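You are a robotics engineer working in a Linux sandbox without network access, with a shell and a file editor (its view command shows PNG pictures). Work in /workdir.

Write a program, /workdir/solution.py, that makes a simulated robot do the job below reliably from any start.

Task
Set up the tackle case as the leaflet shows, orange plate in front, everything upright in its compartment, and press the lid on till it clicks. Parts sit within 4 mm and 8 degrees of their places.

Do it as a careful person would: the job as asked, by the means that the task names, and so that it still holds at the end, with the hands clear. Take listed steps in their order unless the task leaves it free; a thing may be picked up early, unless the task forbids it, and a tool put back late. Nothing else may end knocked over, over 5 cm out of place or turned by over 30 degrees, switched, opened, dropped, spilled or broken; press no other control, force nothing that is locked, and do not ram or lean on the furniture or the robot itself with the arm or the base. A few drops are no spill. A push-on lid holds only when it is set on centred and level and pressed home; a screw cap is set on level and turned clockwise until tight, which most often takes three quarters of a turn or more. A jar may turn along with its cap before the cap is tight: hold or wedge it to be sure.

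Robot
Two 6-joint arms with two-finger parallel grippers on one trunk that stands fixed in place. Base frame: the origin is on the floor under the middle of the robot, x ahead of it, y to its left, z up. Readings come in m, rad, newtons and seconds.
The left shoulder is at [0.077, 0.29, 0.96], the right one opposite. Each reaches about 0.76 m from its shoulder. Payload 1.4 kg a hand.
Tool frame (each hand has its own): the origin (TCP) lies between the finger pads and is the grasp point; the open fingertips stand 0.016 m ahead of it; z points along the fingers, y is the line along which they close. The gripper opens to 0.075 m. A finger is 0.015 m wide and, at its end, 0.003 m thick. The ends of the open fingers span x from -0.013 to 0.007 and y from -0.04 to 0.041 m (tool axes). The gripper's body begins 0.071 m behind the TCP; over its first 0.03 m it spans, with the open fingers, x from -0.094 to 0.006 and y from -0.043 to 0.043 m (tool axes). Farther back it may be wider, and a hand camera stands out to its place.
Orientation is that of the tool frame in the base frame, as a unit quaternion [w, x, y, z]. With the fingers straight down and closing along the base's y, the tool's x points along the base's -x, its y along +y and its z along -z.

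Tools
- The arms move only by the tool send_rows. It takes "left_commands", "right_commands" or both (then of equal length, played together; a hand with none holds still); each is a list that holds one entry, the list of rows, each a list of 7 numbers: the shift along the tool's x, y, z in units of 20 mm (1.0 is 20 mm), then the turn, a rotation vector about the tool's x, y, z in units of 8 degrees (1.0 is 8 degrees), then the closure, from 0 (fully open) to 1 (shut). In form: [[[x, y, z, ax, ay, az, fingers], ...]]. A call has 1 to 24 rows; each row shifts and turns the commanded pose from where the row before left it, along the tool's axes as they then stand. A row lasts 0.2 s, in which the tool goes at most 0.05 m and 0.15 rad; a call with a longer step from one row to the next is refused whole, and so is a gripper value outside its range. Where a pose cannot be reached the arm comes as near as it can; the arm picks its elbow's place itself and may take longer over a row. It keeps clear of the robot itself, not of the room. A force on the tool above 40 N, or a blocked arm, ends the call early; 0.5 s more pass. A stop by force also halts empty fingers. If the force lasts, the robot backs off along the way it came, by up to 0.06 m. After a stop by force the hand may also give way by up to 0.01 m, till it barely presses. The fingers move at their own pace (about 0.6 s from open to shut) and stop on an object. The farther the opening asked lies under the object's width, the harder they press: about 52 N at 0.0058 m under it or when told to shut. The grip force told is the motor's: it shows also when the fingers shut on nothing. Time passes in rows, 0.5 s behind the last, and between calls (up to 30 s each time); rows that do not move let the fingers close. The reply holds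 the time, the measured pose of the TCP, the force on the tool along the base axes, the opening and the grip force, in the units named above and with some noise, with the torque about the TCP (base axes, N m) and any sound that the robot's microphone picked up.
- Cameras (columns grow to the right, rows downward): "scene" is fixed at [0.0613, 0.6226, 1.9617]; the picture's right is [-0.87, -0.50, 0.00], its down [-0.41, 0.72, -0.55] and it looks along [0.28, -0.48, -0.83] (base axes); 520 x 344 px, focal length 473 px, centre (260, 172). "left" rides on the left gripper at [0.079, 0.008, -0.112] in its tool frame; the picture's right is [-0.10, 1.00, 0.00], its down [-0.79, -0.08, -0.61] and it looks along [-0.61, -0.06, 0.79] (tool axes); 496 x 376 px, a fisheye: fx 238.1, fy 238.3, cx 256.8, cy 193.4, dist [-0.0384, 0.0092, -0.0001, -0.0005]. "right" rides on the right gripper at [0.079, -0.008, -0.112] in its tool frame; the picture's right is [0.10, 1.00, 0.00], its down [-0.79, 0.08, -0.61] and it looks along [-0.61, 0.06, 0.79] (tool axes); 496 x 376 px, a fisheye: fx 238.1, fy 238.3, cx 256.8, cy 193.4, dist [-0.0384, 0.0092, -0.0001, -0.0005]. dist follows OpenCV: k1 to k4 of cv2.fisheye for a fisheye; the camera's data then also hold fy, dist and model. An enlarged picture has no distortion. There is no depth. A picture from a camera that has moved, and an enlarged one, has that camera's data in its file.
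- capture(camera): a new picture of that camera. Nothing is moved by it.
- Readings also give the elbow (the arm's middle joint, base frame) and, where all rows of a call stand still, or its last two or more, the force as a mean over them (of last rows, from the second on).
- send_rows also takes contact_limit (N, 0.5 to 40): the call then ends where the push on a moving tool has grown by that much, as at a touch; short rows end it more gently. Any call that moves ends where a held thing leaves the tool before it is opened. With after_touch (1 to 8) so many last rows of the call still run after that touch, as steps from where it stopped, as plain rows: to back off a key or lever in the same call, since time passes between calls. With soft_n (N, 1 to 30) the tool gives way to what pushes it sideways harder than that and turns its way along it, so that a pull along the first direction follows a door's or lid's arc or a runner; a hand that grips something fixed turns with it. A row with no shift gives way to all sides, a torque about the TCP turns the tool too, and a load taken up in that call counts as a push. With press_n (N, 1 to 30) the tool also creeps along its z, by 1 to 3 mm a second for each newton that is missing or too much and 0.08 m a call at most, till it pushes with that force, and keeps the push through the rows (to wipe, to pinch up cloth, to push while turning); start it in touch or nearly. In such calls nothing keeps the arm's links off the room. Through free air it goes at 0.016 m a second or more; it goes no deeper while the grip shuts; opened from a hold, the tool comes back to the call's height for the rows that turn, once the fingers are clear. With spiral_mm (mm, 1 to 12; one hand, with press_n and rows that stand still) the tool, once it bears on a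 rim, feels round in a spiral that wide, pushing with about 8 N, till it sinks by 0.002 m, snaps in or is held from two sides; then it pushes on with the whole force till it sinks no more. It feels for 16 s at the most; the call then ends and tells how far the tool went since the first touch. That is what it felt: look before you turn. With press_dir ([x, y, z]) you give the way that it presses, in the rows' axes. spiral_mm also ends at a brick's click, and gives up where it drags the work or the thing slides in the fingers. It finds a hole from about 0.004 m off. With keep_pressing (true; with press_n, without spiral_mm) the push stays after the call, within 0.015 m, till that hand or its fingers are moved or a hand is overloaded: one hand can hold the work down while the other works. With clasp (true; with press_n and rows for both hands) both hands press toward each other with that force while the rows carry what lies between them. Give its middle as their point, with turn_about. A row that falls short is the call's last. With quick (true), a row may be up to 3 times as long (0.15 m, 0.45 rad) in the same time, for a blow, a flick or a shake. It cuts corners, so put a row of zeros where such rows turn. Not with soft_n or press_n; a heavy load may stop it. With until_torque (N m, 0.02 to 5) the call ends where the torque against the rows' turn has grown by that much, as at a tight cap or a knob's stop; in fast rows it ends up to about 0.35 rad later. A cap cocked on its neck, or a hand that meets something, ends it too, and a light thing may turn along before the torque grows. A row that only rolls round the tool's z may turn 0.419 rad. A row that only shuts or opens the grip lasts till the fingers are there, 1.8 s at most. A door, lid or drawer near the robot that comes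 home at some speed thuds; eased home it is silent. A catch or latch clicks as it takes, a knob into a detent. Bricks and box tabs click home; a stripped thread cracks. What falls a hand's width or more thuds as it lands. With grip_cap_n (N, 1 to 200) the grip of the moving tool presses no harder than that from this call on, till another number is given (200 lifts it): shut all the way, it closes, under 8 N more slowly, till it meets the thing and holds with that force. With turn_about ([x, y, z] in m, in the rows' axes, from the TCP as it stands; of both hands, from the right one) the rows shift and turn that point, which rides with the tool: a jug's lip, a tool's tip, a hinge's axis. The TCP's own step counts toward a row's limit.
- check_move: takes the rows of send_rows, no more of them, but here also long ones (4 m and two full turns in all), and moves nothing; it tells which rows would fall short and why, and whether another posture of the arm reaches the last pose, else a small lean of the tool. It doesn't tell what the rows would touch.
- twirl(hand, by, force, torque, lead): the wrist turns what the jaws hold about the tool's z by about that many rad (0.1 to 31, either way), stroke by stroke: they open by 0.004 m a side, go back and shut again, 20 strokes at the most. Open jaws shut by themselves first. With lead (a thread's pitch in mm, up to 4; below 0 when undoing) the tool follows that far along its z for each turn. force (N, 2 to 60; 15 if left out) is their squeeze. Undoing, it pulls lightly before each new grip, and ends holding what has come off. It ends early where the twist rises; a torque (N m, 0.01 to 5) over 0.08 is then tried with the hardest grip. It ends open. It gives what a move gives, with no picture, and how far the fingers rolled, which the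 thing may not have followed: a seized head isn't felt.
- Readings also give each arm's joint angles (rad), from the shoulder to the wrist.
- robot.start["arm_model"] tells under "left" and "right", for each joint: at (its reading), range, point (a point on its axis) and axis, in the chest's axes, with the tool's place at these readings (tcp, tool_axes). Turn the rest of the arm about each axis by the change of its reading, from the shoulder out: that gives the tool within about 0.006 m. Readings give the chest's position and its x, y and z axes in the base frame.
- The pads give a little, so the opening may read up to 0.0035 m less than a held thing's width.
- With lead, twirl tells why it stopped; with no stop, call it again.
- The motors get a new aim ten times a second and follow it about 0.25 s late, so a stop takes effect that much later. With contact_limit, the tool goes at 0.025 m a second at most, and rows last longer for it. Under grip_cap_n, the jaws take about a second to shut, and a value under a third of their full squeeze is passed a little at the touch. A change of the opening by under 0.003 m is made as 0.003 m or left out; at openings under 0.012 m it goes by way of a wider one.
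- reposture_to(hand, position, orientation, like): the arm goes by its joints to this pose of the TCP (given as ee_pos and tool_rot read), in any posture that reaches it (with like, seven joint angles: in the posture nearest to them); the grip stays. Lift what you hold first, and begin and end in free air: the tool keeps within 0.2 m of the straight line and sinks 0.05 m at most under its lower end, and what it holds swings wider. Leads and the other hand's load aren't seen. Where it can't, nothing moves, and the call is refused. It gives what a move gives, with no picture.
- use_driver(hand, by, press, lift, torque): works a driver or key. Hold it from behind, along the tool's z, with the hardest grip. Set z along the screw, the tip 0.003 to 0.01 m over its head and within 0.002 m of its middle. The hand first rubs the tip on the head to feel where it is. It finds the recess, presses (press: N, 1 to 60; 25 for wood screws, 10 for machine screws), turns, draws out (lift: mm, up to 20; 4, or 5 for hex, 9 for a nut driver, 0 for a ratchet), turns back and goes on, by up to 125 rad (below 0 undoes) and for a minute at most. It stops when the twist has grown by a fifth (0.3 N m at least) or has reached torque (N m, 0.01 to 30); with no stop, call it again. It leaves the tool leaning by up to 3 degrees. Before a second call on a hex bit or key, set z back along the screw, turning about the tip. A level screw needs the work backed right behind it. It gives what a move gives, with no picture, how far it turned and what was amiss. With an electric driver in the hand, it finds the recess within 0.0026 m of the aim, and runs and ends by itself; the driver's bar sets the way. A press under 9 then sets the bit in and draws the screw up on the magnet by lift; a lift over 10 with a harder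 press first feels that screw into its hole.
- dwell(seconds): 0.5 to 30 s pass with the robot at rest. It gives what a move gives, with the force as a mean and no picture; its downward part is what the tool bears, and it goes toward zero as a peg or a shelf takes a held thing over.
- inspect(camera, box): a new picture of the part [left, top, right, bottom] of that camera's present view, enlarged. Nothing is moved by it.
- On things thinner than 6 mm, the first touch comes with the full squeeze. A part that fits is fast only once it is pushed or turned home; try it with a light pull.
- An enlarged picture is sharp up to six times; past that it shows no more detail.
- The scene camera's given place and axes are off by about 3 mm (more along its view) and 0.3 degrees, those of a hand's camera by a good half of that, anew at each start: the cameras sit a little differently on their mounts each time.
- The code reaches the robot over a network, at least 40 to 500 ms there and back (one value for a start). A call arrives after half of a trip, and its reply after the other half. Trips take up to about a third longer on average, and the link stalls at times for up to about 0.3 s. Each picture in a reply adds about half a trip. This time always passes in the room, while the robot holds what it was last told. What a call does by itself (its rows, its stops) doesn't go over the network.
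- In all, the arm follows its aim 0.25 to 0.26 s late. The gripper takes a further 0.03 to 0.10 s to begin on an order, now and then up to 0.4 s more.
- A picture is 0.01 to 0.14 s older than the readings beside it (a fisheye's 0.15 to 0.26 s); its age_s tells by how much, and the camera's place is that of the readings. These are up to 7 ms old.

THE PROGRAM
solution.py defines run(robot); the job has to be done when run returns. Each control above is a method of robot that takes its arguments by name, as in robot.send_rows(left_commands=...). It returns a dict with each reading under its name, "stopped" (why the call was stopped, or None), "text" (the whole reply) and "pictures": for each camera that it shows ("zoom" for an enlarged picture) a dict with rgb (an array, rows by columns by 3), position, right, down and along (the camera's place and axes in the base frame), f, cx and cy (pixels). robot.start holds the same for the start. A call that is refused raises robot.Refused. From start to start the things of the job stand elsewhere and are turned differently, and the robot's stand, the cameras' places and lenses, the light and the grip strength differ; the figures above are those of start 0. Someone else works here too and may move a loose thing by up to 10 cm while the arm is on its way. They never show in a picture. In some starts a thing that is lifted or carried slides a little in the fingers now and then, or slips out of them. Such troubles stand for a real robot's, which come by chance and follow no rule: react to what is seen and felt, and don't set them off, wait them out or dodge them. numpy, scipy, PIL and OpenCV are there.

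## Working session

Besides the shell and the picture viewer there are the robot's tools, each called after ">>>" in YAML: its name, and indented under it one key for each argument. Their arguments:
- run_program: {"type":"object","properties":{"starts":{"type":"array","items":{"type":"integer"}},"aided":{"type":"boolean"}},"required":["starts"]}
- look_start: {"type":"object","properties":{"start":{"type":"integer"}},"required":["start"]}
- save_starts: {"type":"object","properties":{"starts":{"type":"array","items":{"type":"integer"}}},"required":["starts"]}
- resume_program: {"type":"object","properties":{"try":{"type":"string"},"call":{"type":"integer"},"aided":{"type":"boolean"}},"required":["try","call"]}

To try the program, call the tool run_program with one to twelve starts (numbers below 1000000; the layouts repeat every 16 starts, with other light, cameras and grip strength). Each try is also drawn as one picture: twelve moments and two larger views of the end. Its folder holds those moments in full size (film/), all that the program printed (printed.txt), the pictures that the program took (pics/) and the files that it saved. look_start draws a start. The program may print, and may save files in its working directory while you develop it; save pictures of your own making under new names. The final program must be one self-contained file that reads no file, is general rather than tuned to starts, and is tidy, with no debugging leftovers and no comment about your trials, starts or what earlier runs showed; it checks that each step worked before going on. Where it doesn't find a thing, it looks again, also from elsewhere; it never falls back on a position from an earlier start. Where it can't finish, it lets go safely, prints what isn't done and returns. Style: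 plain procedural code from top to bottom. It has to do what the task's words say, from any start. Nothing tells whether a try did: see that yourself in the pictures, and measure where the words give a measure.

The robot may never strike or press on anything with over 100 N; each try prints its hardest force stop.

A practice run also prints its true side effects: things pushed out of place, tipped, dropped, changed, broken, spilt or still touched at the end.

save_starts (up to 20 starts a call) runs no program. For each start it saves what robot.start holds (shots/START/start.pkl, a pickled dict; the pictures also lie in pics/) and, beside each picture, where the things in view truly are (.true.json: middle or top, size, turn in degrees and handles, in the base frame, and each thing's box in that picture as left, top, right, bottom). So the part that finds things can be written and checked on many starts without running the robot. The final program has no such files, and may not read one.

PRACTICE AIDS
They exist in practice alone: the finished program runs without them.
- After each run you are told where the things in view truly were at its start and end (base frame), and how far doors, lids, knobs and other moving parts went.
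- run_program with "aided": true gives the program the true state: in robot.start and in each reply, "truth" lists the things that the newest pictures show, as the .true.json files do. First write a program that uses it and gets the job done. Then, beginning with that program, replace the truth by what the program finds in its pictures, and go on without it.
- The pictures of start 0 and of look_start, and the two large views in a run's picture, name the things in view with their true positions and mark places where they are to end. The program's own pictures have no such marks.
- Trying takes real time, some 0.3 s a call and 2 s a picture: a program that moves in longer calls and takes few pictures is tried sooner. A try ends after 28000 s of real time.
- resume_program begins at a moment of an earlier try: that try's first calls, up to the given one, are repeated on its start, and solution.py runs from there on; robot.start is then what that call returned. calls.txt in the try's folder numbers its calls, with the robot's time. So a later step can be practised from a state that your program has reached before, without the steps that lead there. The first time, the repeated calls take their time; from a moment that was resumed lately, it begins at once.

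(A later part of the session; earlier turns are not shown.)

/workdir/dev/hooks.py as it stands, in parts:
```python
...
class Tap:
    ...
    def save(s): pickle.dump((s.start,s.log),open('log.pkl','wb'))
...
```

View /tmp/last95.png

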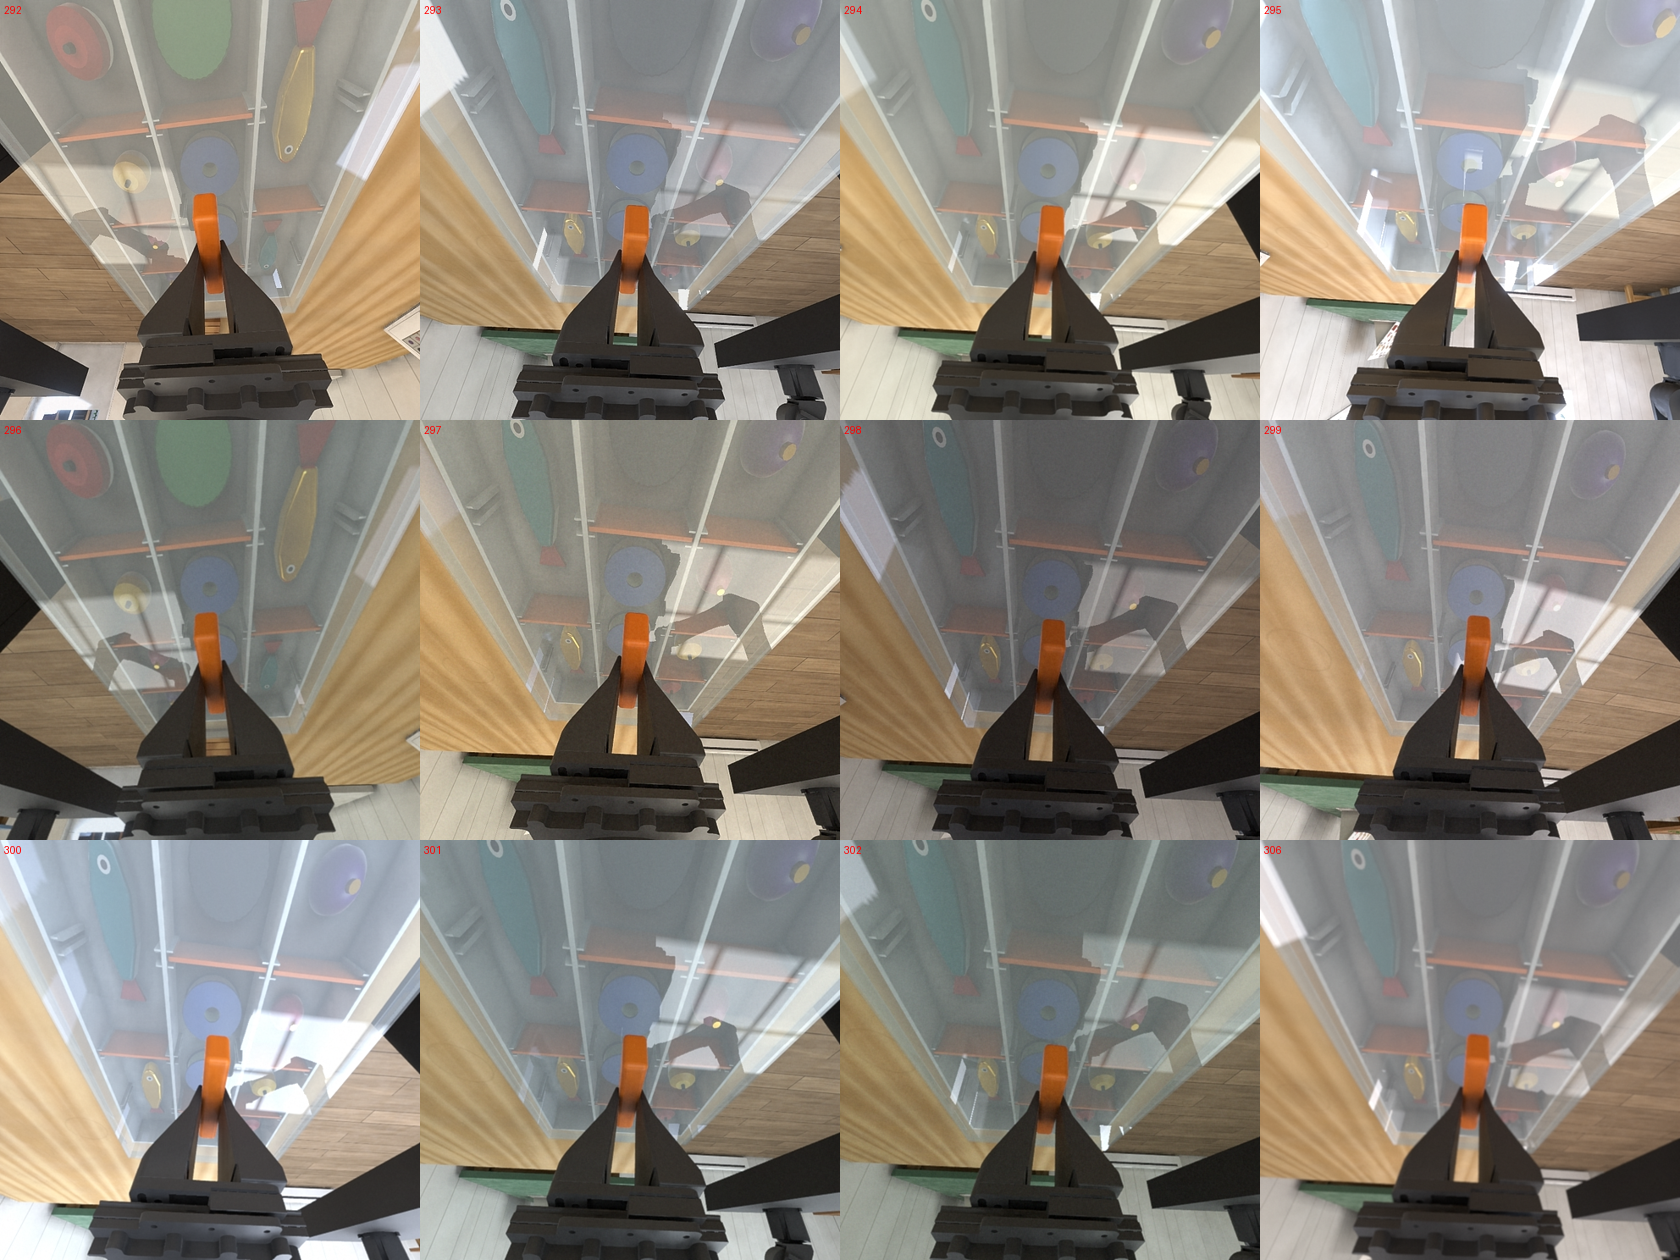

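View /tmp/end95.png

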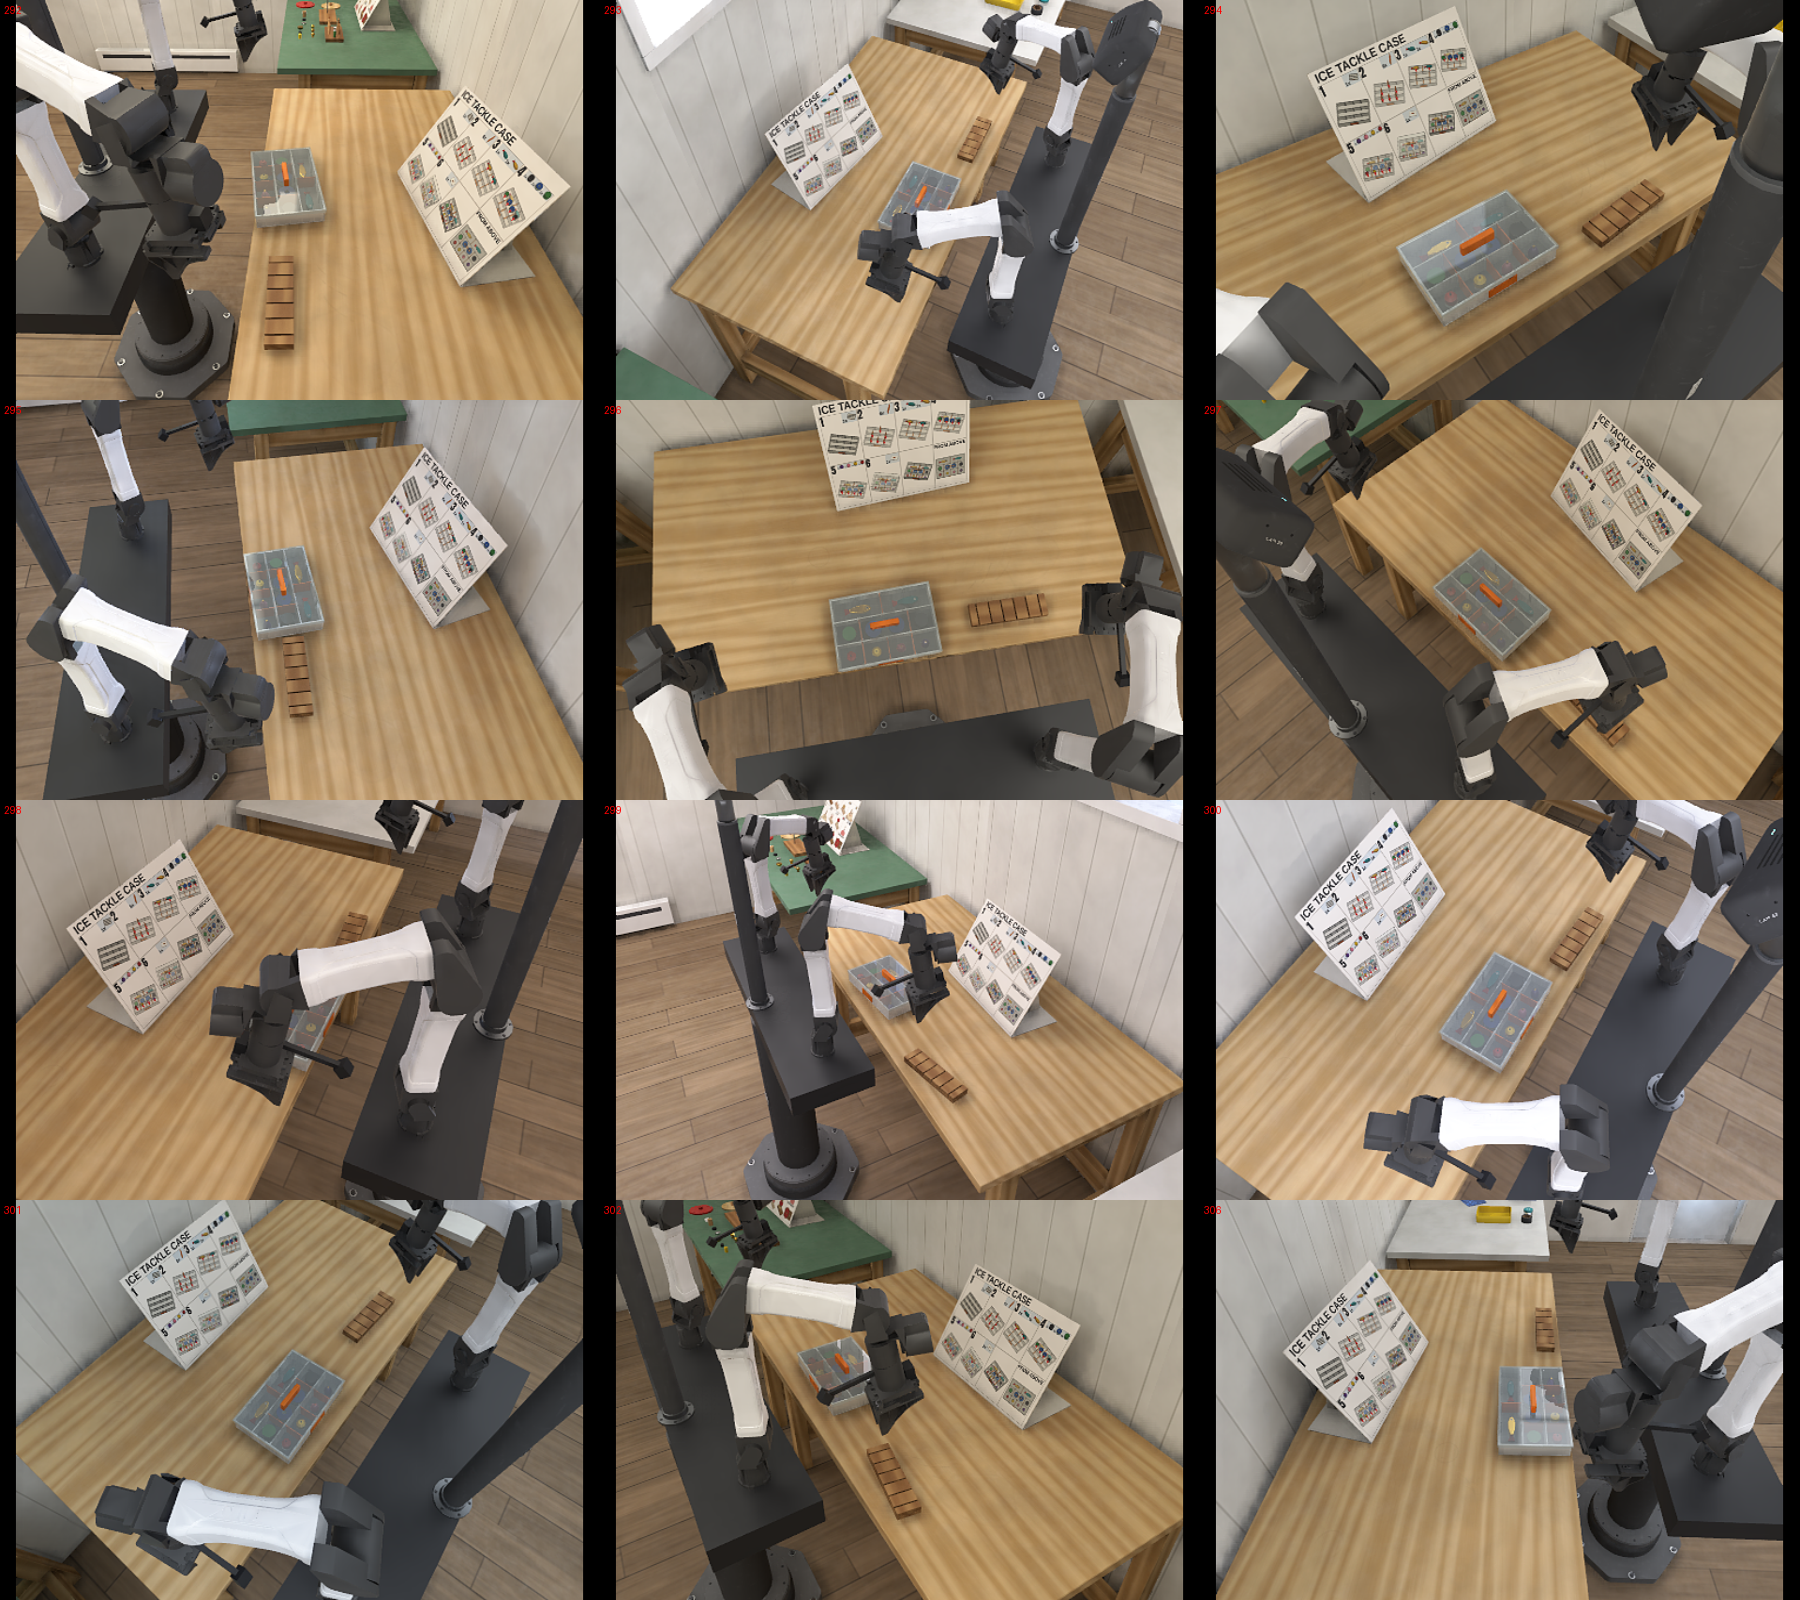

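View /tmp/slips95.png

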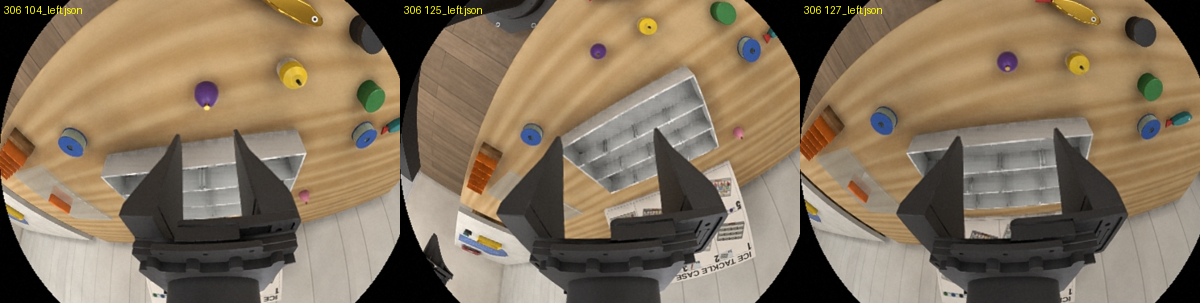

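```bash
cd /workdir; cat > /tmp/w.py <<'E'
from PIL import Image, ImageDraw
import glob,os
num=lambda f:int(os.path.basename(f).split('_')[0])
W,H=300,228
out=Image.new('RGB',(6*W,6*H))
for r,(s,n) in enumerate(((292,12),(296,6+0),(295,18))):
    fs=sorted([f for f in glob.glob(f'runs/095_start{s}/pics/*.png') if f.endswith(('left.png','right.png'))],key=num)
    fs=fs[-n-2:-2] if s!=296 else fs[-9:-3]
    base={292:0,296:12,295:18}[s]
    for i,f in enumerate(fs):
        im=Image.open(f).convert('RGB').crop((70,0,430,274)).resize((W,H)); ImageDraw.Draw(im).text((3,3),f'{s} {os.path.basename(f)[:-4]}',fill=(255,0,0))
        k=base+i; out.paste(im,((k%6)*W,(k//6)*H))
out.save('/tmp/w.png')
E
python3 /tmp/w.py; grep -n -E "open\(|pickle|note\(|checkpoint|truth" solution.py; grep -n "^import\|^from" solution.py; cmp solution.py final_v2.py && echo final
```

```text
6:from itertools import islice
7:from types import SimpleNamespace
9:import cv2
10:import numpy as np
11:from scipy import ndimage
12:from scipy.spatial.transform import Rotation
final
```

View /tmp/w.png

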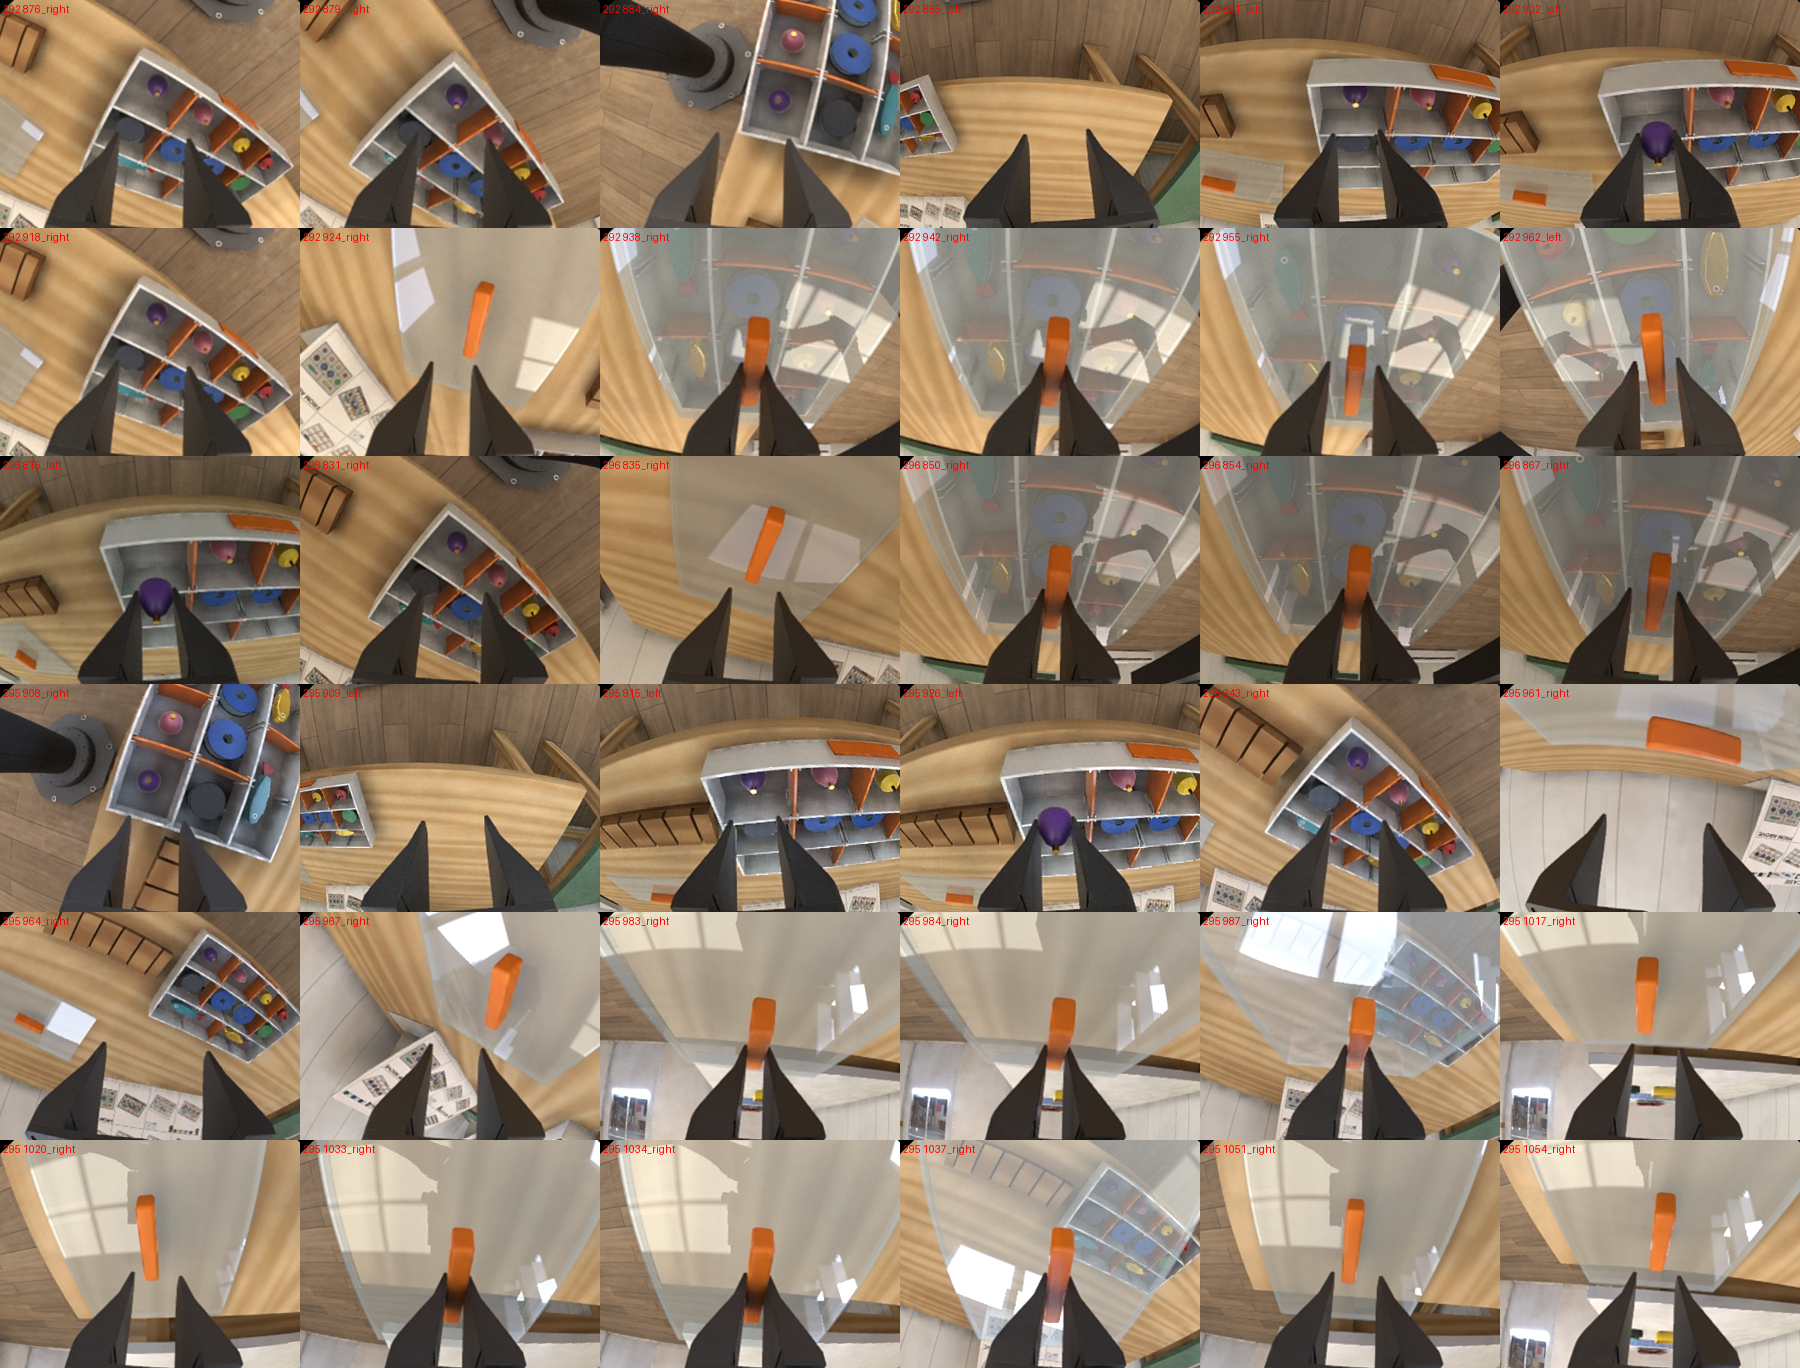

